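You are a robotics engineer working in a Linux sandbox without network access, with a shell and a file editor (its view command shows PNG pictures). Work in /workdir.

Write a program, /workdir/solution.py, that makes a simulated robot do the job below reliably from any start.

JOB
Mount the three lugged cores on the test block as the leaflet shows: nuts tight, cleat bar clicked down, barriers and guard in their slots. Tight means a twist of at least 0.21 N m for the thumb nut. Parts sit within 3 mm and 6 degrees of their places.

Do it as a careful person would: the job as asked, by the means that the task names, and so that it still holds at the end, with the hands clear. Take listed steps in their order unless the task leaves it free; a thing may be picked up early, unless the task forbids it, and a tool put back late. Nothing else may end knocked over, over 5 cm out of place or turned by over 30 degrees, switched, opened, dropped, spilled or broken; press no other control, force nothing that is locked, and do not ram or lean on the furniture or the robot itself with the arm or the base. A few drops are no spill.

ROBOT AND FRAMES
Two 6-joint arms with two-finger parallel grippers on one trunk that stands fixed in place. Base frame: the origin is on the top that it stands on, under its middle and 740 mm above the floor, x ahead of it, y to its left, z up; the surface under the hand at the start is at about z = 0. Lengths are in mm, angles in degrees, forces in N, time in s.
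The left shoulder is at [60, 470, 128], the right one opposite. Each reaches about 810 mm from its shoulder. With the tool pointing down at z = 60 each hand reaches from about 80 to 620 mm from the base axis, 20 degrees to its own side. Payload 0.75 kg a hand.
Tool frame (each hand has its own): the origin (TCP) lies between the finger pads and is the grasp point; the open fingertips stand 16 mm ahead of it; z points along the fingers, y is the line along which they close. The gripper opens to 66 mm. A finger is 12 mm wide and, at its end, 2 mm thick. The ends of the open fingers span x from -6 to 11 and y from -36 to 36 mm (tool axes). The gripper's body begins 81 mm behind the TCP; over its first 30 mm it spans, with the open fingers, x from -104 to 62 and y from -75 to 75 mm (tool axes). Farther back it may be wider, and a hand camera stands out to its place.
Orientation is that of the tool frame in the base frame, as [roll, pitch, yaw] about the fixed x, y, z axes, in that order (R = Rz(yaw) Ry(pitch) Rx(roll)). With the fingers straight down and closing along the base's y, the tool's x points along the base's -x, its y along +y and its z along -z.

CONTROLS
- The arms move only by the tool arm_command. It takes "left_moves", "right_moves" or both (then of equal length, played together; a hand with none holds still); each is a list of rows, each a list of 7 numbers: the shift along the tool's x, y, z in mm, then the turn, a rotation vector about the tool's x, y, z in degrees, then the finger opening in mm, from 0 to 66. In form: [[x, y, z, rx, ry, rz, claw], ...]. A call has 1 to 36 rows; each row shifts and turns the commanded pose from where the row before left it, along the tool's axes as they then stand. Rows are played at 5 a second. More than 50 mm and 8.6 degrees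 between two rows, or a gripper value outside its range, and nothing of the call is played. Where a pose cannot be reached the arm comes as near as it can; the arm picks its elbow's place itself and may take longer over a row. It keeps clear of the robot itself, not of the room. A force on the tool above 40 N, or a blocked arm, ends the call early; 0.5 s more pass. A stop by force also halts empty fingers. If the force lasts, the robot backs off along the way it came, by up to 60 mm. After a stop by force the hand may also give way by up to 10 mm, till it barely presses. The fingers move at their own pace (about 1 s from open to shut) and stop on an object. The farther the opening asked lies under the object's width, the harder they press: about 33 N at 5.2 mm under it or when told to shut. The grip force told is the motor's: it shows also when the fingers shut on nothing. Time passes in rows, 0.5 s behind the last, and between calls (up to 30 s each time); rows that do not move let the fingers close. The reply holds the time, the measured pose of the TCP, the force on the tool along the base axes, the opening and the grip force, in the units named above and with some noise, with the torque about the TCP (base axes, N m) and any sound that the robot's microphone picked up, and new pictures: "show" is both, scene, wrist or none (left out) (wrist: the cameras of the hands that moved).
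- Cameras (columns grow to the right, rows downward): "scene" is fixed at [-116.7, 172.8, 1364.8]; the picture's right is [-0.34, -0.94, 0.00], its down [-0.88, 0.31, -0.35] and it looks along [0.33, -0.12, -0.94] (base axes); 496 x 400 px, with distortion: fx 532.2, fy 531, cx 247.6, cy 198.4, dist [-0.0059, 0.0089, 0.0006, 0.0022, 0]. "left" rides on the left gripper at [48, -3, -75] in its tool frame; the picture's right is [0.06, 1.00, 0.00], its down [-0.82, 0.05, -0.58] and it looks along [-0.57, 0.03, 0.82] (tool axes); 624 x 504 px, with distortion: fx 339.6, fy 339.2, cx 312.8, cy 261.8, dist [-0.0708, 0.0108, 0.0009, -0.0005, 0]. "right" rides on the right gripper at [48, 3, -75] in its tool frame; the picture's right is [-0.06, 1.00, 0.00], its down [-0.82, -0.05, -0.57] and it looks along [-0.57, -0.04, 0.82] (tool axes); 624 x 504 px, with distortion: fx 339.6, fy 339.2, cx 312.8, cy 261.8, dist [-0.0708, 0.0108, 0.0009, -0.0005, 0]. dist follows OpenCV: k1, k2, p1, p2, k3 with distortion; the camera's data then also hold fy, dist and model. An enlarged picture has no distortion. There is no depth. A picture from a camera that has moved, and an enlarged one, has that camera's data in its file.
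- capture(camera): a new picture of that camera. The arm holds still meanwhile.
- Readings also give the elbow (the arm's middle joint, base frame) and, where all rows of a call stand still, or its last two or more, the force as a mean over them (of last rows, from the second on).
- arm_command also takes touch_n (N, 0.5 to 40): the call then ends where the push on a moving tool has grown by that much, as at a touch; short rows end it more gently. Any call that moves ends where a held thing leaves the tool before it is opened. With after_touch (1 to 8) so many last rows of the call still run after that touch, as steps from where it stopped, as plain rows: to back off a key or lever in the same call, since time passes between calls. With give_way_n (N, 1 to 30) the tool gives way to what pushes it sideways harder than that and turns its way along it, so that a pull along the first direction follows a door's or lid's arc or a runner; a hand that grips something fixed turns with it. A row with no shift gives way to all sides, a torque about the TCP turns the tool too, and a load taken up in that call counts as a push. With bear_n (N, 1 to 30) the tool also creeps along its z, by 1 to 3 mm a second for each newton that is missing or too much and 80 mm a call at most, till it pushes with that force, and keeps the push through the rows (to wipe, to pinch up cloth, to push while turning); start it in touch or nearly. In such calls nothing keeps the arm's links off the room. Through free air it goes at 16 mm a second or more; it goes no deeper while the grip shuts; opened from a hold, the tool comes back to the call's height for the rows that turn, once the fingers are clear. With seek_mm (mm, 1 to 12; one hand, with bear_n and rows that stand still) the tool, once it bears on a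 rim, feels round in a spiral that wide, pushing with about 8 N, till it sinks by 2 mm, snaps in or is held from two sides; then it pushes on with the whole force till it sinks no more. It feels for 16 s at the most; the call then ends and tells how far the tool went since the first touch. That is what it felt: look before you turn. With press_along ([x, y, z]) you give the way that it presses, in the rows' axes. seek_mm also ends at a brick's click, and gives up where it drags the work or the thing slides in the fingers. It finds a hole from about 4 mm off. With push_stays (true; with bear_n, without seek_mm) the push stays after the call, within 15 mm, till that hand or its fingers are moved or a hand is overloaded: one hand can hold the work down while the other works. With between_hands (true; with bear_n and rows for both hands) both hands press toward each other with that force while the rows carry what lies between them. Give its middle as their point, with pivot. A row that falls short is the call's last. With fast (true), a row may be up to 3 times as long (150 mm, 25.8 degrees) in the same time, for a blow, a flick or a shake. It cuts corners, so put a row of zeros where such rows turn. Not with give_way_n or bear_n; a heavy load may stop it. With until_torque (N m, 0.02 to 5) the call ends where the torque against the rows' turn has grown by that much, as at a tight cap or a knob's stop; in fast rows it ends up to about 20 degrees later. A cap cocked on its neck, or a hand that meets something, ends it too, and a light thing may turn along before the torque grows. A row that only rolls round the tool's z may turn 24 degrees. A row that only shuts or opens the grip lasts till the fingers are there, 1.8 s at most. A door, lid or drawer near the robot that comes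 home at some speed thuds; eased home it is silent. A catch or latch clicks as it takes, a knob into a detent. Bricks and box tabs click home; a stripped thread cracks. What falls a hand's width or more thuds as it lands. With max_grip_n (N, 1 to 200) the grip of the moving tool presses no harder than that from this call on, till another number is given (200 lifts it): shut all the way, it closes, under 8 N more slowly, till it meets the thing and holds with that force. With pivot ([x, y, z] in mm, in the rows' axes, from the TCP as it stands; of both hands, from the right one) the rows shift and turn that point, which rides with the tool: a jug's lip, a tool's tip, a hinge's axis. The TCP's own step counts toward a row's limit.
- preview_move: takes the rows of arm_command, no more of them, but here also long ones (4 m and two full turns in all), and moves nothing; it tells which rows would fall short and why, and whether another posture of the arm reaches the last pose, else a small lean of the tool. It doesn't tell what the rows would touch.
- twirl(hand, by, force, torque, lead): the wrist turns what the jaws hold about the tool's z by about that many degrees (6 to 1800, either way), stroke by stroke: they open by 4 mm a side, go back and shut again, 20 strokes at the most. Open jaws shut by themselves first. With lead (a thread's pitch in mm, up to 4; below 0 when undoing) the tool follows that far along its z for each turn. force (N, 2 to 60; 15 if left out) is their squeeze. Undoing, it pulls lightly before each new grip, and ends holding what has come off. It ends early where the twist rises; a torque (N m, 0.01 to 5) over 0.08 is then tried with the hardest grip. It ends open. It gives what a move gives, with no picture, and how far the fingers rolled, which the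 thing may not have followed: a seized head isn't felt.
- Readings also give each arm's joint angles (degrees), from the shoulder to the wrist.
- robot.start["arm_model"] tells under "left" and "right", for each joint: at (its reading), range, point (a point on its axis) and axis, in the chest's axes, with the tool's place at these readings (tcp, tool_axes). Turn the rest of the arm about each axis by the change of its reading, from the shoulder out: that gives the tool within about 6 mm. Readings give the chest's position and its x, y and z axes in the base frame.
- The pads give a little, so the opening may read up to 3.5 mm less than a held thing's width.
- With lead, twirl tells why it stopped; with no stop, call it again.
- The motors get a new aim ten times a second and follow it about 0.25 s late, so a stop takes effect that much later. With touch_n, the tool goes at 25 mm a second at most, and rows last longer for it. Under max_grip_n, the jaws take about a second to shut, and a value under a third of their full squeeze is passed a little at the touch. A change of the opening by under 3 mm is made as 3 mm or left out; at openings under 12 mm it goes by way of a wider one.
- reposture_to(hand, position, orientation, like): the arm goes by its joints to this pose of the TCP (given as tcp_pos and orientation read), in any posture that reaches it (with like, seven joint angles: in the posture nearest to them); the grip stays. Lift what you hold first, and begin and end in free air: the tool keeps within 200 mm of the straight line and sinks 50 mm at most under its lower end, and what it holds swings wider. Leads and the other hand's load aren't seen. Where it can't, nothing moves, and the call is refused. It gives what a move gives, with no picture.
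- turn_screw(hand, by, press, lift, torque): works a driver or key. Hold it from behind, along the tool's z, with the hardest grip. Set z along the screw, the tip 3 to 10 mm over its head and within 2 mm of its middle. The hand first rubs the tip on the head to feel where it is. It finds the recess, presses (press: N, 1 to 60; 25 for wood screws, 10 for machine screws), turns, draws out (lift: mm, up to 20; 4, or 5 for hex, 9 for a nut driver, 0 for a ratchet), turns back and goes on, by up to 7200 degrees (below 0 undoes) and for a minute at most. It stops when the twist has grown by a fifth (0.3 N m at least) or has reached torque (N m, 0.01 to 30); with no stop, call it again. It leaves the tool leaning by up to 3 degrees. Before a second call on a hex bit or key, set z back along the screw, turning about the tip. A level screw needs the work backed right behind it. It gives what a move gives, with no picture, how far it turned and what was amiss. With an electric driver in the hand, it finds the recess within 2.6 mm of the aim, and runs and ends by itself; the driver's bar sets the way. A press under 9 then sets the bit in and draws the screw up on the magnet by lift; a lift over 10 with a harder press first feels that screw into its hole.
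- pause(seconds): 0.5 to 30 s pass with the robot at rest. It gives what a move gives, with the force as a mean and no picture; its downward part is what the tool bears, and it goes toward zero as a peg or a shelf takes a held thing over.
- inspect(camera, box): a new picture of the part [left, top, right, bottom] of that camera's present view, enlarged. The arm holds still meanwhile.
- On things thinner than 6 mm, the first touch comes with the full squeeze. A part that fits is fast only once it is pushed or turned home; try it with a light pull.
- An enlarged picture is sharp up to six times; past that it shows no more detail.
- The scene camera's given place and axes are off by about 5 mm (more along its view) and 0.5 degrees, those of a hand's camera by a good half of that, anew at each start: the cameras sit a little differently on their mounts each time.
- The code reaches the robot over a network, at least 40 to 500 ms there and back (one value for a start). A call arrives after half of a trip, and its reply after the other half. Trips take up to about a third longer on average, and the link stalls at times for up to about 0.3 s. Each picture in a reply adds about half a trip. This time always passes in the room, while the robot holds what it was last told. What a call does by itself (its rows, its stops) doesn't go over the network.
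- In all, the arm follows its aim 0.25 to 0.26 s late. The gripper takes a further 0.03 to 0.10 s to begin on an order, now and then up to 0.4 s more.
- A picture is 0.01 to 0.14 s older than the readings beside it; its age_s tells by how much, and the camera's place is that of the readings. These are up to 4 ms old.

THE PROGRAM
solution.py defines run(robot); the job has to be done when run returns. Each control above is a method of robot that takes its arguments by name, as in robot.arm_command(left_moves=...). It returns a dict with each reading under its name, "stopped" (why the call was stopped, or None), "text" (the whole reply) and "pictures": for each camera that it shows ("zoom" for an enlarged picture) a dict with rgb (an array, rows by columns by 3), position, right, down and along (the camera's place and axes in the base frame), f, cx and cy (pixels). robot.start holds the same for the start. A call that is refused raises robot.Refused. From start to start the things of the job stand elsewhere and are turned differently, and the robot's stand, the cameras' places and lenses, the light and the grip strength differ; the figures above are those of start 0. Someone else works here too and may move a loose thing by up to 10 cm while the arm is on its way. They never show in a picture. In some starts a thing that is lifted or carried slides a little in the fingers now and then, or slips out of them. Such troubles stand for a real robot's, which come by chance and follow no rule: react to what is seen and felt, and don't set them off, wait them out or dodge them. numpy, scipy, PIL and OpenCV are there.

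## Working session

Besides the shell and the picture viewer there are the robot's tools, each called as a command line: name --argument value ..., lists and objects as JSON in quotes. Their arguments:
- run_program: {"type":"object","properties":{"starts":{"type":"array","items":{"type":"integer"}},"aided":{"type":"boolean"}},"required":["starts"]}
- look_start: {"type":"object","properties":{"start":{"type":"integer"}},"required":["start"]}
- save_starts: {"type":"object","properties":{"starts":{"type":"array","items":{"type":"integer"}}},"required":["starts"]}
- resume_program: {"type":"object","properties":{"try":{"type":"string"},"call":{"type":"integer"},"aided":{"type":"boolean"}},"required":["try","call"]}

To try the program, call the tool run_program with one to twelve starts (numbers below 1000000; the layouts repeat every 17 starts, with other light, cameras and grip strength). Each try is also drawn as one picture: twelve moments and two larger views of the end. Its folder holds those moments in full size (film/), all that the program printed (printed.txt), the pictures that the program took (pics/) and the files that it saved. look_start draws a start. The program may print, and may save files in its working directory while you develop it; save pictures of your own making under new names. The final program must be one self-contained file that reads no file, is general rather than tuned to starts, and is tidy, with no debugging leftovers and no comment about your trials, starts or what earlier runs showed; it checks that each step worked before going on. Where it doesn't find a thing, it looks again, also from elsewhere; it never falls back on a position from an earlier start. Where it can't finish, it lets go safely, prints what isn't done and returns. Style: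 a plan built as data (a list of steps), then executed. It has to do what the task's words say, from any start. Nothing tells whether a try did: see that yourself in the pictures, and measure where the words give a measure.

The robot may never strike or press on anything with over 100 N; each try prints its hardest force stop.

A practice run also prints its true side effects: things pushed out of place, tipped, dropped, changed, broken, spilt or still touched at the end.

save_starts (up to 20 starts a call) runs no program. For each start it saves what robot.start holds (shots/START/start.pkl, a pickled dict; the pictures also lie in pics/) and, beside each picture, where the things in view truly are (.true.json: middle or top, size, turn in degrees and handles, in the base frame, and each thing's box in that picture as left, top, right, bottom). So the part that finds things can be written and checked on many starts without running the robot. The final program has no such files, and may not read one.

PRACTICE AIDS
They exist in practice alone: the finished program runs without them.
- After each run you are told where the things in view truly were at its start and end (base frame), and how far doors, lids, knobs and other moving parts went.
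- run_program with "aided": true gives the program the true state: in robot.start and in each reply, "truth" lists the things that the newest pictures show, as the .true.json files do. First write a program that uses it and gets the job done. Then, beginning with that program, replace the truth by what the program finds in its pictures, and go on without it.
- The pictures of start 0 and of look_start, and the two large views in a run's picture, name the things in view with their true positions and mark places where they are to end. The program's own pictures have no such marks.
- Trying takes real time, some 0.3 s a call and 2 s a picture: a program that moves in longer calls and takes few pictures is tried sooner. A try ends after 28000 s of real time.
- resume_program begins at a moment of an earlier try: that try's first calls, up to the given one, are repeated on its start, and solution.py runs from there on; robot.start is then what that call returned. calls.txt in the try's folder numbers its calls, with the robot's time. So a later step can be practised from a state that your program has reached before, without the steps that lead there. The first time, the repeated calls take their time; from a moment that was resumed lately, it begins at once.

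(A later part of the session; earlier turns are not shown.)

```bash
cd /workdir; wc -l src/*.py dev/*.py; cat src/a_geometry.py src/b_vision.py
```

```text
  147 src/a_geometry.py
  310 src/b_vision.py
  159 src/c_shapes.py
  172 src/d_hand.py
   64 src/e_parts.py
  116 src/f_ways.py
   17 dev/an1.py
   26 dev/an2.py
   15 dev/an3.py
   40 dev/ba.py
   53 dev/ba1.py
   13 dev/ba2.py
   64 dev/ba3.py
   51 dev/ba4.py
   35 dev/base.py
   15 dev/blk.py
   17 dev/blocks.py
   11 dev/cal2.py
    4 dev/core.py
   13 dev/draw.py
   94 dev/edge.py
   20 dev/kin.py
    8 dev/rec.py
    3 dev/t1.py
    9 dev/t10.py
    9 dev/t11.py
   38 dev/t2.py
   13 dev/t3.py
   14 dev/t4.py
   24 dev/t5.py
    8 dev/t6.py
    7 dev/t7.py
   30 dev/t8.py
   12 dev/t9.py
   35 dev/vis.py
 1666 total
"""Mounts three lugged cores on the test block, as the leaflet shows.

The block is found from above and then serves as the target on which both arms and their cameras
are calibrated. Parts are found by colour and located by fitting edge models to the pictures.
PLAN lists the leaflet's steps; each is fetched, fitted and checked before the next one begins.
Lengths are in mm, angles in degrees, and poses are 4 x 4 matrices.
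"""
import itertools
from dataclasses import dataclass, field
from functools import cached_property

import cv2
import numpy as np
from scipy.optimize import least_squares
from scipy.spatial.transform import Rotation

# ------------------------------------------------------------------------------------- geometry

X, Y, Z = np.eye(3)
NONE = np.zeros(3)


def unit(v):
    v = np.asarray(v, float)
    return v / np.maximum(np.linalg.norm(v, axis=-1, keepdims=True), 1e-9)


def grid(*axes):
    """All combinations of the values along each axis, as rows."""
    return np.stack(np.meshgrid(*axes, indexing="ij"), -1).reshape(-1, len(axes)).astype(float)


def corners_of(boxes):
    return np.array([grid(*np.transpose(box)) for box in boxes])


def shift(x=0.0, y=0.0, z=0.0):
    pose = np.eye(4)
    pose[:3, 3] = x, y, z
    return pose


def turn(axis, degrees):
    """Rotation about the x, y or z axis (0, 1, 2)."""
    i, j = (axis + 1) % 3, (axis + 2) % 3
    c, s = np.cos(np.radians(degrees)), np.sin(np.radians(degrees))
    pose = np.eye(4)
    pose[i, i], pose[i, j], pose[j, i], pose[j, j] = c, -s, s, c
    return pose


def level(x, y, z, yaw):
    return shift(x, y, z) @ turn(2, yaw)


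def inverse(pose):
    out = np.eye(4)
    out[:3, :3] = pose[:3, :3].T
    out[:3, 3] = -pose[:3, :3].T @ pose[:3, 3]
    return out


def apply(pose, points):
    return np.asarray(points, float) @ pose[:3, :3].T + pose[:3, 3]


def to_pose(twist):
    """Pose from a shift and a rotation vector."""
    pose = shift(*twist[:3])
    pose[:3, :3] = cv2.Rodrigues(np.radians(np.asarray(twist[3:], float)))[0]
    return pose


def to_twist(pose):
    return np.r_[pose[:3, 3], Rotation.from_matrix(pose[:3, :3]).as_rotvec(degrees=True)]


def between(a, b):
    """Shift and turn from pose a to pose b, along a's axes."""
    return to_twist(inverse(a) @ b)


def gap(a, b):
    """Distance and angle between two poses."""
    twist = between(a, b)
    return np.linalg.norm(twist[:3]), np.linalg.norm(twist[3:])


def yaw_of(pose):
    return np.degrees(np.arctan2(pose[1, 0] - pose[0, 1], pose[0, 0] + pose[1, 1]))


def tilt_of(pose):
    return np.degrees(np.arccos(np.clip(pose[2, 2], -1, 1)))


def wrap(degrees, period=360.0):
    return (degrees + period / 2) % period - period / 2


def sureness(mm, degrees):
    """Information matrix of a pose that is known to within so many mm and degrees."""
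    return np.diag(1 / np.r_[np.broadcast_to(mm, 3), np.broadcast_to(degrees, 3)] ** 2)


# ----------------------------------------------------------------------------------- kinematics

UPPER_ARM = np.array([59.55, 0.0, 300.0])
FOREARM = 300.0
HAND_LENGTH = 199.8
JOINT_RANGE = np.array([[-76.3, -70, 22, -120, 8, -172], [63, 67, 165, 120, 123, 172]])


def arm_frames(shoulder, joints):
    """Frames at the shoulder (two), elbow, wrist (two) and TCP; joint i turns frame i."""
    waist = shift(*shoulder) @ turn(2, joints[0])
    upper = waist @ turn(1, joints[1])
    elbow = upper @ shift(*UPPER_ARM) @ turn(1, joints[2])
    roll = elbow @ shift(z=FOREARM) @ turn(2, joints[3])
    wrist = roll @ turn(1, joints[4])
    return waist, upper, elbow, roll, wrist, wrist @ turn(2, joints[5]) @ shift(z=HAND_LENGTH)


def arm_jacobian(frames, point):
    """Shift of a point of the tool, and the tool's turn, for one degree of each joint."""
    axes = np.array([frame[:3, k] for frame, k in zip(frames, (2, 1, 1, 2, 1, 2))])
    levers = point - np.array([frame[:3, 3] for frame in frames])
    return np.c_[np.cross(axes, levers) * np.pi / 180, axes].T


def arm_joints(shoulder, pose):
    """Joint angles, elbow up, that bring the TCP to the pose; None if it is too far away."""
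    wrist = pose[:3, 3] - HAND_LENGTH * pose[:3, 2] - shoulder
    upper, bend = np.linalg.norm(UPPER_ARM), np.arctan2(UPPER_ARM[0], UPPER_ARM[2])
    cosine = (wrist @ wrist - upper ** 2 - FOREARM ** 2) / (2 * upper * FOREARM)
    if abs(cosine) > 1:
        return None
    elbow = np.arccos(cosine)
    lean = (np.arctan2(np.hypot(*wrist[:2]), wrist[2])
            - np.arctan2(FOREARM * np.sin(elbow), upper + FOREARM * cosine))
    arm = np.degrees([np.arctan2(wrist[1], wrist[0]), lean - bend, elbow + bend])
    rest = (turn(2, arm[0]) @ turn(1, arm[1] + arm[2])).T @ pose
    return np.r_[arm, np.degrees([np.arctan2(rest[1, 2], rest[0, 2]),
                                  np.arccos(np.clip(rest[2, 2], -1, 1)),
                                  np.arctan2(rest[2, 1], -rest[2, 0])])]


# ------------------------------------------------------------------------------------- pictures

def ramp(values, zero, one):
    return np.clip((values - zero) / (one - zero), 0, 1)


class Picture:
    """A picture with its lens and the camera's pose in the base frame."""

    def __init__(self, data, table=None):
        self.table = table
        self.image = np.asarray(data["rgb"], np.float32)
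        self.height, self.width = self.image.shape[:2]
        self.focal = np.array([data["f"], data.get("fy", data["f"])], float)
        self.centre = np.array([data["cx"], data["cy"]], float)
        self.distortion = np.asarray(data.get("dist", np.zeros(5)), float)
        left, _, right = np.linalg.svd(np.array([data["right"], data["down"], data["along"]]).T)
        self.pose = shift(*data["position"])
        self.pose[:3, :3] = left @ right
        self.hidden = np.zeros((self.height, self.width), np.uint8)

    def project(self, points):
        """Pixels of points given in the camera's frame."""
        depth = np.maximum(points[..., 2], 1.0)
        x, y = np.clip(points[..., 0] / depth, -1.6, 1.6), np.clip(points[..., 1] / depth, -1.6, 1.6)
        k1, k2, p1, p2, k3 = self.distortion
        r2 = x * x + y * y
        scale = 1 + r2 * (k1 + r2 * (k2 + r2 * k3))
        bent = np.stack([x * scale + 2 * p1 * x * y + p2 * (r2 + 2 * x * x),
                         y * scale + p1 * (r2 + 2 * y * y) + 2 * p2 * x * y], -1)
        return bent * self.focal + self.centre

    def pixels(self, points):
        """Pixels of points given in the base frame."""
        return self.project(apply(inverse(self.pose), points))

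    def shows(self, pixels, margin=3):
        u, v = np.round(pixels[..., 0]).astype(int), np.round(pixels[..., 1]).astype(int)
        inside = (u >= margin) & (u < self.width - margin) & (v >= margin) & (v < self.height - margin)
        return inside & (self.hidden[v.clip(0, self.height - 1), u.clip(0, self.width - 1)] == 0)

    def colours(self, pixels):
        grid = pixels.astype(np.float32)
        return cv2.remap(self.image, grid[..., 0], grid[..., 1], cv2.INTER_LINEAR,
                         borderMode=cv2.BORDER_REPLICATE)

    def hide(self, bodies):
        """Marks convex bodies, given by their corners in the base frame, as hiding the view."""
        for corners in apply(inverse(self.pose), bodies):
            if corners[:, 2].min() > 10:
                hull = cv2.convexHull(np.round(self.project(corners)).astype(np.int32))
                cv2.fillConvexPoly(self.hidden, hull, 1)

    def table_colour(self):
        """The commonest of the bright colours where the table is in view."""
        pixels = self.pixels(grid(np.arange(60, 480, 6), np.arange(-450, 450, 6), [0]))
        colours = self.colours(pixels[self.shows(pixels)][None])[0]
        return np.median(colours[colours[:, 1] > 0.65 * np.percentile(colours[:, 1], 90)], axis=0)

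    @cached_property
    def paints(self):
        """For each paint, how much each pixel looks like it, judged against the table's colour."""
        r, g, b = np.log(cv2.GaussianBlur(self.image, (0, 0), 0.6) / self.table + 0.04).transpose(2, 0, 1)
        red, blue, light = r - g, b - g, (r + g + b) / 3
        return {"red": ramp(red, 0.3, 0.6) * ramp(r, -0.7, -0.45),
                "yellow": ramp(0.4 * light - blue, 0.07, 0.2) * ramp(red, 0.55, 0.4) * ramp(red, -0.25, -0.1),
                "blue": ramp(blue, 0.25, 0.45) * ramp(red, -0.08, -0.22),
                "green": ramp(red, -0.08, -0.22) * ramp(blue, 0.25, 0.1),
                "dark": ramp(light, -0.22, -0.42),
                "black": ramp(light, -0.3, -0.55) * ramp(abs(red + 0.05), 0.3, 0.17) * ramp(blue, -0.2, -0.05),
                "white": ramp(blue, 0.025, 0.075) * ramp(light, -0.45, -0.25) * ramp(abs(red), 0.3, 0.2)}


# ---------------------------------------------------------------------------------- edge models

BRIGHT, DARK, EITHER = np.ones(3), -np.ones(3), NONE


class Shape:
    """Points along the visible edges of a rigid thing, and boxes that fill it, in its own frame.

    Each point has a tangent, an outward direction, the colour step expected from outside to
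    inside, and the normals of the two faces that meet there. An outline point counts where just
    one of these faces is seen, any other point where both are. A point with a radius stands for
    the outline of a tube round it.
    """

    def __init__(self, skin=0.0):
        self.skin = skin
        self.table = np.zeros((0, 20))
        self.boxes = np.zeros((0, 2, 3))
        self.spots = []

    def add(self, points, tangent, out, step, faces, outline=False, radius=0.0):
        columns = [np.broadcast_to(v, points.shape) for v in (points, tangent, out, unit(step), *faces)]
        extra = np.broadcast_to([float(outline), radius], (len(points), 2))
        self.table = np.vstack([self.table, np.hstack(columns + [extra])])

    def line(self, a, b, count, out, step, faces=(Z, Z), outline=False, radius=0.0):
        a, b = np.array(a, float), np.array(b, float)
        points = a + (b - a) * np.linspace(0, 1, count + 2)[1:-1, None]
        self.add(points, unit(b - a), out, step, faces, outline, radius)

    def rectangle(self, centre, half, counts, step, outline=False):
        for along, across in ((0, 1), (1, 0)):
            for sign in (-1, 1):
                out, reach = sign * np.eye(3)[across], half[along] * np.eye(3)[along]
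                middle = np.array(centre) + half[across] * out
                self.line(middle - reach, middle + reach, counts[along], out, step,
                          (Z, out if outline else Z), outline)

    def ring(self, centre, radius, count, step, axis=Z, outline=False, rim=False):
        """A circle on a face; as an outline or a rim it is the edge of a cylinder's end."""
        first = unit(np.cross(axis, (0.3, 0.5, 0.8)))
        angles = np.linspace(0, 2 * np.pi, count, endpoint=False)[:, None]
        radial = np.cos(angles) * first + np.sin(angles) * np.cross(axis, first)
        out = radial + axis if outline else radial
        self.add(np.array(centre) + radius * radial, np.cross(axis, radial), out, step,
                 (axis, radial if outline or rim else axis), outline)

    def tube(self, a, b, radius, count, step):
        self.line(a, b, count, NONE, step, (NONE, NONE), radius=radius)
        self.line(b, a, count, NONE, step, (NONE, NONE), radius=radius)

    def slab(self, low, high, counts, step, chamfer=0.0):
        """The outline of a box with chamfered edges, with so many points along x, y and z."""
        middle, half, axes = np.add(low, high) / 2, np.subtract(high, low) / 2, np.eye(3)
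        for along, first, second in itertools.permutations(range(3)):
            for a, b in itertools.product((-1, 1), repeat=2):
                face, other = a * axes[first], b * axes[second]
                centre = middle + half[first] * face + (half[second] - chamfer) * other
                reach = (half[along] - chamfer) * axes[along]
                self.line(centre - reach, centre + reach, counts[along], face + other, step,
                          (face, unit(face + other)), True)
        self.fill(np.add(low, chamfer), np.subtract(high, chamfer))

    def fill(self, low, high):
        self.boxes = np.concatenate([self.boxes, [[low, high]]])

    @property
    def bulk(self):
        """Boxes that take in the whole thing."""
        return self.boxes + [[-self.skin], [self.skin]]

    def paint(self, paint, weight, xs, ys, z):
        """Spots that show a paint, or with a weight below zero, that don't."""
        points = grid(xs, ys, [z])
        self.spots += [(paint, weight / len(points), point) for point in points]

    def edges(self, eye):
        """Edge points, their outward directions and which of them face an eye."""
        points, tangent, out, _, first, second = np.split(self.table[:, :18], 6, axis=1)
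        outline, radius = self.table[:, 18] > 0, self.table[:, 19:]
        ray = points - eye
        across = ray - tangent * np.sum(ray * tangent, 1, keepdims=True)
        sine = np.minimum(radius / np.linalg.norm(across, axis=1, keepdims=True), 0.9)
        side = unit(np.cross(tangent, ray)) * np.sqrt(1 - sine ** 2) - unit(across) * sine
        a, b = -np.sum(unit(ray) * first, 1), -np.sum(unit(ray) * second, 1)
        facing = np.where(outline, a * b < 0, np.minimum(a, b) > 0.12) | (radius[:, 0] > 0)
        return points + radius * side, np.where(radius > 0, side, out), facing

    def covers(self, eye, points, grow):
        """Which points lie behind this thing, as seen from an eye."""
        ray = eye - points
        length = np.linalg.norm(ray, axis=1)
        ray = unit(ray) + 1e-9
        a = (self.boxes[:, None, 0] - grow - points) / ray
        b = (self.boxes[:, None, 1] + grow - points) / ray
        enter, leave = np.minimum(a, b).max(2), np.maximum(a, b).min(2)
        return ((leave > np.maximum(enter, 1.5)) & (enter < length)).any(0)


@dataclass
class Fit:
    """A pose fitted to pictures: how many edge points were in view, and how many were met."""
    pose: np.ndarray
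    seen: int = 0
    met: int = 0
    information: np.ndarray = None

    @property
    def share(self):
        return self.met / max(self.seen, 1)


def seen_from(information, frame):
    """The information about a thing's pose, from what is known along the axes of a frame on it."""
    axes, to_frame = frame[:3, :3].T, np.zeros((6, 6))
    to_frame[:3, :3] = to_frame[3:, 3:] = axes
    to_frame[:3, 3:] = axes @ np.cross(np.eye(3), frame[:3, 3]).T * np.pi / 180
    return to_frame.T @ information @ to_frame


def edges_in_view(shape, pose, picture, others=()):
    """Rows, points, pixels and pixel normals of the shape's edge points that a picture shows."""
    to_camera = inverse(picture.pose) @ pose
    eye = inverse(to_camera)[:3, 3]
    points, out, facing = shape.edges(eye)
    rows = np.flatnonzero(facing)
    seen = apply(to_camera, points[rows])
    rows = rows[(seen[:, 2] > 15) & picture.shows(picture.project(seen))]
    rows = rows[~shape.covers(eye, points[rows], -0.3)]
    for other, place in others:
        there = inverse(place)
        rows = rows[~other.covers(apply(there, picture.pose[:3, 3]), apply(there @ pose, points[rows]), 1.0)]
    points = points[rows]
    pixels, ahead, outside = (picture.project(apply(to_camera, points + 0.1 * d))
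                              for d in (NONE, shape.table[rows, 3:6], out[rows]))
    normals = unit(ahead - pixels)[:, ::-1] * (1, -1)
    normals *= np.where(np.sum(normals * (outside - pixels), 1) < 0, -1, 1)[:, None]
    return rows, points, pixels, normals


def nearest_steps(picture, pixels, normals, steps, reach):
    """Offset along each normal to the likeliest colour step of the expected kind, and its strength."""
    offsets = np.arange(-reach - 1.5, reach + 1.6, 0.5)
    line = pixels[:, None] + offsets[:, None] * normals[:, None]
    aside = (normals[:, ::-1] * (1, -1))[:, None]
    profile = sum(picture.colours(line + k * aside) for k in (-1, 0, 1)) / 3
    change, offsets = profile[:, :-4] - profile[:, 4:], offsets[2:-2]
    height = np.where(steps.any(1)[:, None], np.sum(change * steps[:, None], 2), np.linalg.norm(change, axis=2))
    strength = height / (np.linalg.norm(profile[:, :-4] + profile[:, 4:], axis=2) / 2 + 60)
    peak = np.zeros(height.shape, bool)
    peak[:, 1:-1] = (height[:, 1:-1] >= height[:, :-2]) & (height[:, 1:-1] > height[:, 2:])
    merit = np.sqrt(np.where(peak & (strength > 0.04), strength, 0)) * np.exp(-0.5 * (offsets / reach) ** 2)
    i, j = np.arange(len(pixels)), merit.argmax(1).clip(1, len(offsets) - 2)
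    before, top, after = height[i, j - 1], height[i, j], height[i, j + 1]
    fine = np.clip(0.5 * (before - after) / np.minimum(before - 2 * top + after, -1e-6), -1, 1)
    return offsets[j] + 0.5 * fine, np.where(merit[i, j] > 0, strength[i, j], 0)


def edge_jacobian(picture, to_camera, points, normals):
    """Pixels along the normals for each mm and degree that the thing moves along its own axes."""
    seen = apply(to_camera, points)
    pixels = picture.project(seen)
    slope = np.stack([np.sum((picture.project(seen + 0.01 * axis) - pixels) * normals, 1) / 0.01
                      for axis in to_camera[:3, :3].T], 1)
    return pixels, np.c_[slope, np.cross(points, slope) * np.pi / 180]


def fit_shape(shape, pictures, guess, prior, reaches=(8, 5, 3, 2), others=(), start=None):
    """Moves a shape from a guess, which is as sure as the prior, onto the edges in the pictures."""
    pose = guess if start is None else start
    for reach in reaches:
        matches = []
        for picture in pictures:
            rows, points, pixels, normals = edges_in_view(shape, pose, picture, others)
            if len(rows):
                offsets, strength = nearest_steps(picture, pixels, normals, shape.table[rows, 9:12], reach)
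                matches.append((picture, points, pixels + offsets[:, None] * normals, normals, strength))
        if not matches:
            return Fit(pose)
        strength = np.concatenate([match[4] for match in matches])
        for limit in np.geomspace(1.5 * reach, max(reach / 2.5, 1.1), 3):
            errors, slopes = [], []
            for picture, points, targets, normals, _ in matches:
                pixels, slope = edge_jacobian(picture, inverse(picture.pose) @ pose, points, normals)
                errors.append(np.sum((targets - pixels) * normals, 1))
                slopes.append(slope)
            errors, slopes = np.concatenate(errors), np.concatenate(slopes)
            weights = (np.minimum(strength / 0.12, 1) * np.maximum(1 - (errors / limit) ** 2, 0) ** 2
                       / max(0.8, limit / 2.5) ** 2)
            information = slopes.T @ (slopes * weights[:, None])
            pull = slopes.T @ (weights * errors) - prior @ between(guess, pose)
            pose = pose @ to_pose(np.linalg.solve(information + prior, pull))
    return Fit(pose, len(errors), int(np.sum((strength > 0) & (abs(errors) < 1.1))), information)



# --------------------------------------------------------------------------------- colour search

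def paint_scores(shape, picture, low, high, step, yaws, z):
    """Scores of a level shape at each yaw and place of a grid, and how much of it is in view."""
    border = int(max(np.hypot(*point[:2]) for _, _, point in shape.spots) / step) + 2
    counts = np.round(np.subtract(high, low) / step).astype(int) + 1
    xs, ys = (low[k] + step * np.arange(-border, counts[k] + border) for k in (0, 1))
    layers = {}
    for paint, height in {(paint, point[2]) for paint, _, point in shape.spots}:
        pixels = picture.pixels(grid(xs, ys, [z + height])).reshape(len(xs), len(ys), 2).astype(np.float32)
        shown = picture.shows(pixels).astype(np.float32)
        layers[paint, height] = np.stack([cv2.remap(picture.paints[paint].astype(np.float32), pixels, None,
                                                    cv2.INTER_LINEAR) * shown, shown])
    sums = np.zeros((len(yaws), 2, *counts), np.float32)
    for total, yaw in zip(sums, yaws):
        places = apply(turn(2, yaw), [point for _, _, point in shape.spots])[:, :2]
        for (paint, weight, point), (i, j) in zip(shape.spots, np.round(places / step).astype(int) + border):
            layer = layers[paint, point[2]][:, i:i + counts[0], j:j + counts[1]]
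            total += np.float32([weight, max(weight, 0)])[:, None, None] * layer
    return sums[:, 0], sums[:, 1]


def find_shape(shape, picture, low, high, step, yaws, z=0.0, count=1):
    """The likeliest level poses of a shape between two corners, each with its score, best first."""
    def rate(*area):
        score, shown = paint_scores(shape, picture, *area, z)
        return score / (0.3 + 0.7 * np.maximum(shown, 0.3))

    scores, found = rate(low, high, step, yaws), []
    for _ in range(count):
        k, i, j = np.unravel_index(scores.argmax(), scores.shape)
        corner, fine_yaws = np.add(low, (step * (i - 1), step * (j - 1))), yaws[k] + np.arange(-4, 5)
        fine = rate(corner, corner + 2 * step, step / 3, fine_yaws)
        fine = cv2.blur(fine.transpose(1, 2, 0), (3, 3)).transpose(2, 0, 1) - 1e-4 * abs(np.arange(-4, 5))[:, None, None]
        m, a, b = np.unravel_index(fine.argmax(), fine.shape)
        found.append((float(fine.max()), level(*corner + np.multiply((a, b), step / 3), z, fine_yaws[m])))
        near = int(26 / step)
        scores[:, max(i - near, 0):i + near + 1, max(j - near, 0):j + near + 1] = -1
    return sorted(found, key=lambda item: -item[0])
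```

```bash
cd /workdir; cat src/c_shapes.py src/d_hand.py
```

```text
# --------------------------------------------------------------------------------------- things

STEP_TO = {"red": (2, -1, -1), "yellow": (1, 0.8, -1.8), "blue": (-1, -0.4, 1.4),
           "brass": (1, 0.2, -1.3), "green": (-1, 0.5, -0.2)}
PHASES = {"red": -75.0, "yellow": 0.0, "blue": 75.0}
STUD_Y, STUD_TOP, SEAT_Z = 45.0, 46.0, 32.0
SADDLE_Y, SADDLE_TOP, PIN_X, PIN_TOP = -60.0, 50.0, 37.5, 61.5
INNER_SLOT, OUTER_SLOT, SLOT_FLOOR, SLOT_TOP = 37.5, 112.5, 12.0, 26.0
LUG_HOLE, LUG_THICKNESS = 63.0, 4.0


def block_shape():
    """The test block: x along the row of studs, y toward the studs, z up from the table."""
    shape = Shape(1)
    shape.rectangle((0, 0, 9.7), (130, 94.95), (24, 18), DARK)
    shape.fill((-130, -95, 0), (130, 95, 9))
    for (paint, x), step in zip(PHASES.items(), ((120, 15, 17), (130, 120, 0), (-20, 20, 92))):
        shape.rectangle((x, -22, 12.55), (14.15, 14.15), (7, 7), step)
        shape.ring((x, STUD_Y, 31.7), 11.8, 24, (1, 0.5, -1.5))
        shape.ring((x, STUD_Y, 45.5), 2.85, 10, BRIGHT)
        shape.fill((x - 3.5, STUD_Y - 3.5, 0), (x + 3.5, STUD_Y + 3.5, 44))
        shape.fill((x - 11, STUD_Y - 11, 0), (x + 11, STUD_Y + 11, 29))
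        shape.paint(paint, 0.12, (x - 7, x + 7), (-28, -16), 12)
        shape.paint("yellow", 0.05, (x - 6, x + 6), (STUD_Y,), SEAT_Z)
    for side in (-1, 1):
        for x in (side * INNER_SLOT, side * OUTER_SLOT):
            shape.rectangle((x, STUD_Y, SLOT_TOP), (6.3, 39.2), (2, 14), BRIGHT)
            shape.rectangle((x, STUD_Y, SLOT_TOP), (4.1, 37.15), (2, 14), DARK)
            shape.fill((x - 6, STUD_Y - 39, 0), (x + 6, STUD_Y + 39, SLOT_TOP - 1))
        shape.ring((side * PIN_X, SADDLE_Y, 61.2), 2.5, 12, BRIGHT)
        shape.fill((side * PIN_X - 3, SADDLE_Y - 3, 0), (side * PIN_X + 3, SADDLE_Y + 3, 60))
        for x, half, count in ((side * 37.5, 25.4, 12), (side * 94.9, 7.8, 4)):
            shape.rectangle((x, SADDLE_Y, 50.35), (half, 9.1), (count, 4), BRIGHT)
            shape.fill((x - half, SADDLE_Y - 9, 0), (x + half, SADDLE_Y + 9, SADDLE_TOP - 1))
    shape.paint("dark", 0.3, (-120, -50, 50, 120), (-88, -25, -3), 12)
    shape.paint("dark", 0.19, (-95, -56, -19, 19, 56, 95), (88,), 12)
    shape.paint("dark", -0.25, (-141, 141), (-70, 0, 70), 12)
    shape.paint("dark", -0.25, (-100, 0, 100), (-106, 106), 12)
    return shape


def core_shape(paint):
    """A core: y toward the lug, z up from its underside."""
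    shape, step = Shape(2.5), STEP_TO[paint]
    shape.tube((0, -75, 9), (0, 10.5, 9), 8.85, 24, step)
    shape.ring((0, -75, 9), 8.3, 24, step, -Y, outline=True)
    shape.ring((0, 10.5, 9), 8.3, 24, step, Y, outline=True)
    shape.ring((0, 10.5, 9), 8.3, 24, step, Y, rim=True)
    shape.rectangle((0, 60.2, 3.5), (10.6, 14.3), (6, 8), EITHER)
    shape.ring((0, LUG_HOLE, 3.5), 5.0, 16, DARK)
    shape.fill((-6, -74, 3), (6, 40, 15))
    shape.fill((-10, 46, 0), (10, 74, 2.5))
    shape.paint(paint, 0.85, (-3, 3), np.linspace(-69, 5, 5), 12)
    shape.paint(paint, -0.6, (-15, 15), (-65, -32, 0), 12)
    shape.paint(paint, -0.6, (0,), (-83, -90, 19, 28), 12)
    shape.paint("white", 0.15, (-7, 7), (51, 70), 4)
    return shape


def nut_shape():
    shape, step = Shape(3), STEP_TO["brass"]
    shape.ring((0, 0, 17), 14.4, 40, step, outline=True)
    shape.ring((0, 0, 6.4), 14.4, 40, step, -Z, outline=True)
    shape.tube((0, 0, 6.4), (0, 0, 17), 14.7, 5, step)
    shape.ring((0, 0, 17.7), 4.7, 16, DARK)
    shape.ring((0, 0, 18), 13.5, 24, BRIGHT)
    shape.fill((-10, -10, 0), (10, 10, 16))
    for angle in np.radians(np.arange(0, 360, 45)):
        shape.paint("yellow", 1 / 8, (10 * np.cos(angle),), (10 * np.sin(angle),), 16)
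        shape.paint("yellow", -2 / 8, (23 * np.cos(angle),), (23 * np.sin(angle),), 12)
    return shape


def bar_shape():
    """The cleat bar: x along it."""
    shape = Shape(1)
    shape.slab((-104.7, -11, 0.5), (104.7, 11, 11), (40, 4, 0), DARK)
    shape.rectangle((0, 0, 24), (20, 6), (10, 3), BRIGHT)
    shape.fill((-21, -7, 5), (21, 7, 22))
    for side in (-1, 1):
        shape.ring((side * PIN_X, 0, 11), 5.5, 16, DARK)
        shape.line((-104, side * 11, 11), (104, side * 11, 11), 40, side * Y, BRIGHT, (Z, side * Y))
    shape.paint("black", 1, np.linspace(-98, 98, 8), (-5, 5), 8)
    shape.paint("black", -0.8, np.linspace(-90, 90, 5), (-20, 20), 8)
    shape.paint("black", -0.5, (-114, 114), (0,), 8)
    return shape


def barrier_shape():
    """A barrier: x across it, z up from its foot."""
    shape = Shape(0.5)
    shape.slab((-1.9, -34.8, 0), (1.9, 34.8, 59.8), (1, 16, 14), STEP_TO["green"], 0.4)
    shape.rectangle((0, 0, 60), (1.35, 34.4), (0, 16), BRIGHT)
    for z in (58, 45, 30):
        shape.paint("green", 1 / 3, (0,), np.linspace(-30, 30, 5), z)
    shape.paint("green", -0.7, (-7, 7), (-25, 0, 25), 58)
    shape.paint("green", -0.5, (0,), (-41, 41), 58)
    return shape


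def guard_shape():
    """The guard: x from leg to leg, z up from its feet."""
    shape = Shape(2)
    shape.slab((-25, -8, 70), (25, 8, 94), (10, 3, 3), DARK, 3)
    for side in (-1, 1):
        shape.rectangle((0, side * 31, 70.2), (112, 3), (40, 1), STEP_TO["yellow"])
        shape.fill((side * OUTER_SLOT - 2, -35, 0), (side * OUTER_SLOT + 2, 35, 66))
    shape.fill((-114, -35, 66), (114, 35, 68))
    shape.paint("yellow", 0.7, np.linspace(-106, 106, 6), (-31, 31), 70)
    shape.paint("yellow", -0.5, np.linspace(-90, 90, 3), (-43, -19, 19, 43), 70)
    shape.paint("yellow", -0.2, (-120, 120), (-31, 31), 70)
    shape.paint("black", 0.3, (-18, 0, 18), (-3, 3), 85)
    shape.paint("black", -0.2, (-42, 42), (0,), 85)
    return shape


def holder_shape():
    """The barriers' holder: its slots lie across x, 60 mm apart."""
    shape = Shape()
    shape.fill((-60, -45, 0), (60, 45, 11))
    for x in (-30, 30):
        shape.fill((x - 7, -40, 0), (x + 7, 40, SLOT_TOP))
    return shape


def leaflet_shape():
    """The leaflet on its stand: x along it, its face looking toward -y."""
    shape = Shape()
    for share in (0.02, 0.2, 0.47, 0.8, 0.97):
        y, z = -96 + 150 * share, round(265 * share)
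        shape.paint("white", 0.2, np.linspace(-204, 204, 9), (y,), z)
        shape.paint("white", -0.15, (-222, 222), (y,), z)
    shape.paint("white", -0.4, np.linspace(-180, 180, 5), (-108,), 0)
    shape.paint("white", -0.2, np.linspace(-180, 180, 5), (62,), 278)
    for z in range(0, 265, 38):
        shape.fill((-210, -96 + 150 * z / 265, z), (210, 96, z + 38))
    return shape


FINGER_TIP = 16.0


def finger_corners(opening, side):
    """Along a finger's outline in its camera: the outer edge, the tip and the inner edge."""
    corners = np.array([(14.4, 16.15, -14), (8.8, 1.65, 16), (8.8, 0, 16), (-1.1, 0, 16), (-20.85, 5.4, -39)])
    return (corners + (0, opening / 2, 0)) * (1, side, 1)


def fingers_shape(opening):
    shape = Shape()
    for side in (-1, 1):
        outer, back, front, rear, inner = finger_corners(opening, side)
        shape.line(outer, back, 16, X, DARK, (-Z, -Z))
        shape.line(back, front, 2, X, DARK, (-Z, -Z))
        shape.line(front, rear, 8, -side * Y, DARK, (-Z, -Z))
        shape.line(rear, inner, 24, -side * Y, DARK, (X, X))
    return shape


# ---------------------------------------------------------------------------------------- hands

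DOWN = turn(1, 180)
OPEN = 66.0
SLACK = np.array([0.3, 0.63, 0.43, 0.12, 0.07, 0.3])
LINK_BOXES = ([[(-50, -50, -60), (50, 50, 35)]],
              [[(-30, -45, -20), (30, 45, 300)], [(-30, -55, 265), (100, 55, 340)]],
              [[(-25, -45, 0), (25, 45, 200)]],
              [[(-25, -50, -100), (25, 50, 25)]],
              [[(-30, -50, 0), (60, 50, 75)]])


class Trouble(Exception):
    """Something that keeps a step from going on as planned."""


def gripper_boxes(opening):
    """Boxes round the gripper's body, the camera and slices of the tapering fingers."""
    boxes = [[(-104, -75, -135), (62, 75, -81)], [(28, -25, -90), (66, 25, -63)],
             [(40, -25, -115), (80, 25, -78)]]
    for low, high in itertools.pairwise((0, 5, 11, 22, 42, 65, 97)):
        for side in (-1, 1):
            ys = sorted(side * (opening / 2 + y) for y in (0.09 * low, min(2 + 0.48 * high, 42)))
            boxes.append([(-2 - 0.36 * high, ys[0], FINGER_TIP - high), (9 + 0.3 * high, ys[1], FINGER_TIP - low)])
    return np.array(boxes, float)


class Hand:
    """One arm with its gripper and camera. Poses and joint angles here are the calibrated ones."""

    def __init__(self, robot, side):
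        self.robot, self.side = robot, side
        self.sign = 1 if side == "left" else -1
        self.shoulder = np.array([60.0, 470.0 * self.sign, 128.0])
        self.offsets, self.slack = np.zeros(6), np.zeros(6)
        self.opening, self.held, self.table = OPEN, None, None
        self.read(robot.start)
        self.eye = inverse(self.tool) @ Picture(robot.start["pictures"][side]).pose
        self.table = self.picture(robot.start["pictures"][side]).table_colour()

    def read(self, reply):
        """Takes a reply's readings; the TCP's pose refines the coarsely rounded joint angles."""
        angles = np.array(reply[f"{self.side}_joint angles"], float)[[0, 1, 3, 4, 5, 6]]
        angles[[0, 3, 5]] *= -self.sign
        frames = arm_frames(self.shoulder, angles)
        tool = frames[-1]
        turned = Rotation.from_euler("xyz", reply[f"{self.side}_orientation"], degrees=True)
        error = np.r_[reply[f"{self.side}_tcp_pos"] - tool[:3, 3],
                      (turned * Rotation.from_matrix(tool[:3, :3].T)).as_rotvec(degrees=True)]
        slope, weights = arm_jacobian(frames, tool[:3, 3]), sureness(0.12, 0.05)
        self.readings = angles + np.linalg.solve(slope.T @ weights @ slope + np.eye(6) / 0.04 ** 2,
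                                                 slope.T @ weights @ error)
        self.width = reply[f"{self.side}_grip_width"]
        self.reply = reply

    @property
    def joints(self):
        return self.readings + self.offsets

    @property
    def tool(self):
        return self.pose_at(self.joints)

    def pose_at(self, joints):
        return arm_frames(self.shoulder, joints)[-1]

    def joints_for(self, pose):
        """Joint angles for a pose of the tool, or None where it is out of reach."""
        joints = arm_joints(self.shoulder, pose)
        return joints if joints is not None and self.leeway(joints) >= 0 else None

    def leeway(self, joints):
        readings = (joints - self.offsets) * (self.sign, 1, 1, 1, 1, 1)
        return min((readings - JOINT_RANGE[0]).min(), (JOINT_RANGE[1] - readings).min())

    def bodies(self, joints, opening):
        """The arm's boxes, as pairs of a pose and the boxes that ride on it."""
        return list(zip(arm_frames(self.shoulder, joints), map(np.array, (*LINK_BOXES, gripper_boxes(opening)))))

    # Moving

    def call(self, control, **arguments):
        reply = getattr(self.robot, control)(**arguments)
        self.read(reply)
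        return reply

    def play(self, rows, **options):
        rows = [[*map(float, row), float(self.opening)] for row in rows]
        return self.call("arm_command", **{f"{self.side}_moves": rows}, show="none", **options)

    def follow(self, path, **options):
        """Runs through joint angles, aiming past them by the slack that each joint's friction takes."""
        while len(path):
            before, slack_before = self.readings, self.slack
            there, slack, rows = before, slack_before, []
            aim = self.pose_at(there + slack)
            while len(path) and len(rows) < 33:
                step, path = path[0] - self.offsets - there, path[1:]
                moves = (abs(step) > 0.07) | (step * slack > 0)
                there, slack = there + step * moves, np.where(moves, np.sign(step) * SLACK, slack)
                move, aim = inverse(aim) @ self.pose_at(there + slack), self.pose_at(there + slack)
                rows += split_row(move)
            reply = self.play(rows + [np.zeros(6)], **options)
            self.slack = np.clip(there + slack - self.readings, -SLACK, SLACK)
            self.slack = np.where(abs(self.readings - before) > 3 * SLACK, slack, self.slack)
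            if reply["stopped"] or "out of reach" in reply["text"]:
                self.slack = np.zeros(6)
                return False
        return True

    def line_to(self, pose, step):
        """Joint angles along the straight line to a pose, in steps of so many mm."""
        start, twist = self.tool, between(self.tool, pose)
        count = int(max(np.linalg.norm(twist[:3]), 4 * np.linalg.norm(twist[3:])) / step) + 1
        path = [arm_joints(self.shoulder, start @ to_pose(twist * k / count)) for k in range(1, count + 1)]
        if any(joints is None or self.leeway(joints) < -4 for joints in path):
            raise Trouble(f"the {self.side} arm can't reach that far")
        return path

    def glide(self, pose, step=8.0, **options):
        return self.follow(self.line_to(pose, step), **options)

    def settle(self, pose, point=NONE, within=0.4, degrees=1.0):
        """Brings a point of the tool to its place; the light wrist joints take the last millimetres."""
        for _ in range(8):
            tool = self.tool
            error = apply(pose, point) - apply(tool, point)
            turned = tool[:3, :3] @ between(tool, pose)[3:]
            aside = np.linalg.norm(error[:2])
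            if aside > 2.2 or abs(error[2]) > 1.6 or np.linalg.norm(turned[:2]) > 1.2:
                self.glide(pose, 5)
            elif aside > within or abs(turned[2]) > degrees:
                slope = arm_jacobian(arm_frames(self.shoulder, self.joints), apply(tool, point))[[0, 1, 5], 3:]
                self.follow([self.joints + np.r_[0, 0, 0, np.linalg.solve(slope, np.r_[error[:2], turned[2]])]])
            else:
                return

    def rise(self, mm, step=6.0, **options):
        return self.glide(shift(z=mm) @ self.tool, step, **options)

    def grip(self, opening, **options):
        self.opening = opening
        self.play(np.zeros((3, 6)), **options)

    # Looking

    def look(self):
        return self.picture(self.robot.capture(camera=self.side)["pictures"][self.side])

    def picture(self, data):
        """A picture of this hand's camera, with the fingers masked."""
        picture = Picture(data, self.table)
        picture.pose = self.tool @ self.eye
        for side in (-1, 1):
            outer, back, front, rear, inner = finger_corners(self.width - 1.2, side) + (0.3, 0, 0.3)
            outline = np.array([back + 1.3 * (outer - back), back, front, rear, rear + 1.4 * (inner - rear)])
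            rays = apply(inverse(self.eye), outline)
            rays /= rays[:, 2:]
            rays = np.vstack([(1.5 * side, min(rays[0, 1], -0.1), 1), rays, (rays[-1, 0], 1.2, 1), (1.5 * side, 1.2, 1)])
            rays = np.vstack([np.linspace(a, b, 8) for a, b in itertools.pairwise(rays)])
            cv2.fillPoly(picture.hidden, [np.round(picture.project(100 * rays)).astype(np.int32)], 1)
        return picture


def split_row(move):
    """Rows within the robot's limits that add up to a move."""
    twist = to_twist(move)
    count = int(max(np.linalg.norm(twist[:3]) / 48, np.linalg.norm(twist[3:]) / 8.4)) + 1
    poses = [to_pose(twist * k / count) for k in range(count + 1)]
    return [between(a, b) for a, b in itertools.pairwise(poses)]
```

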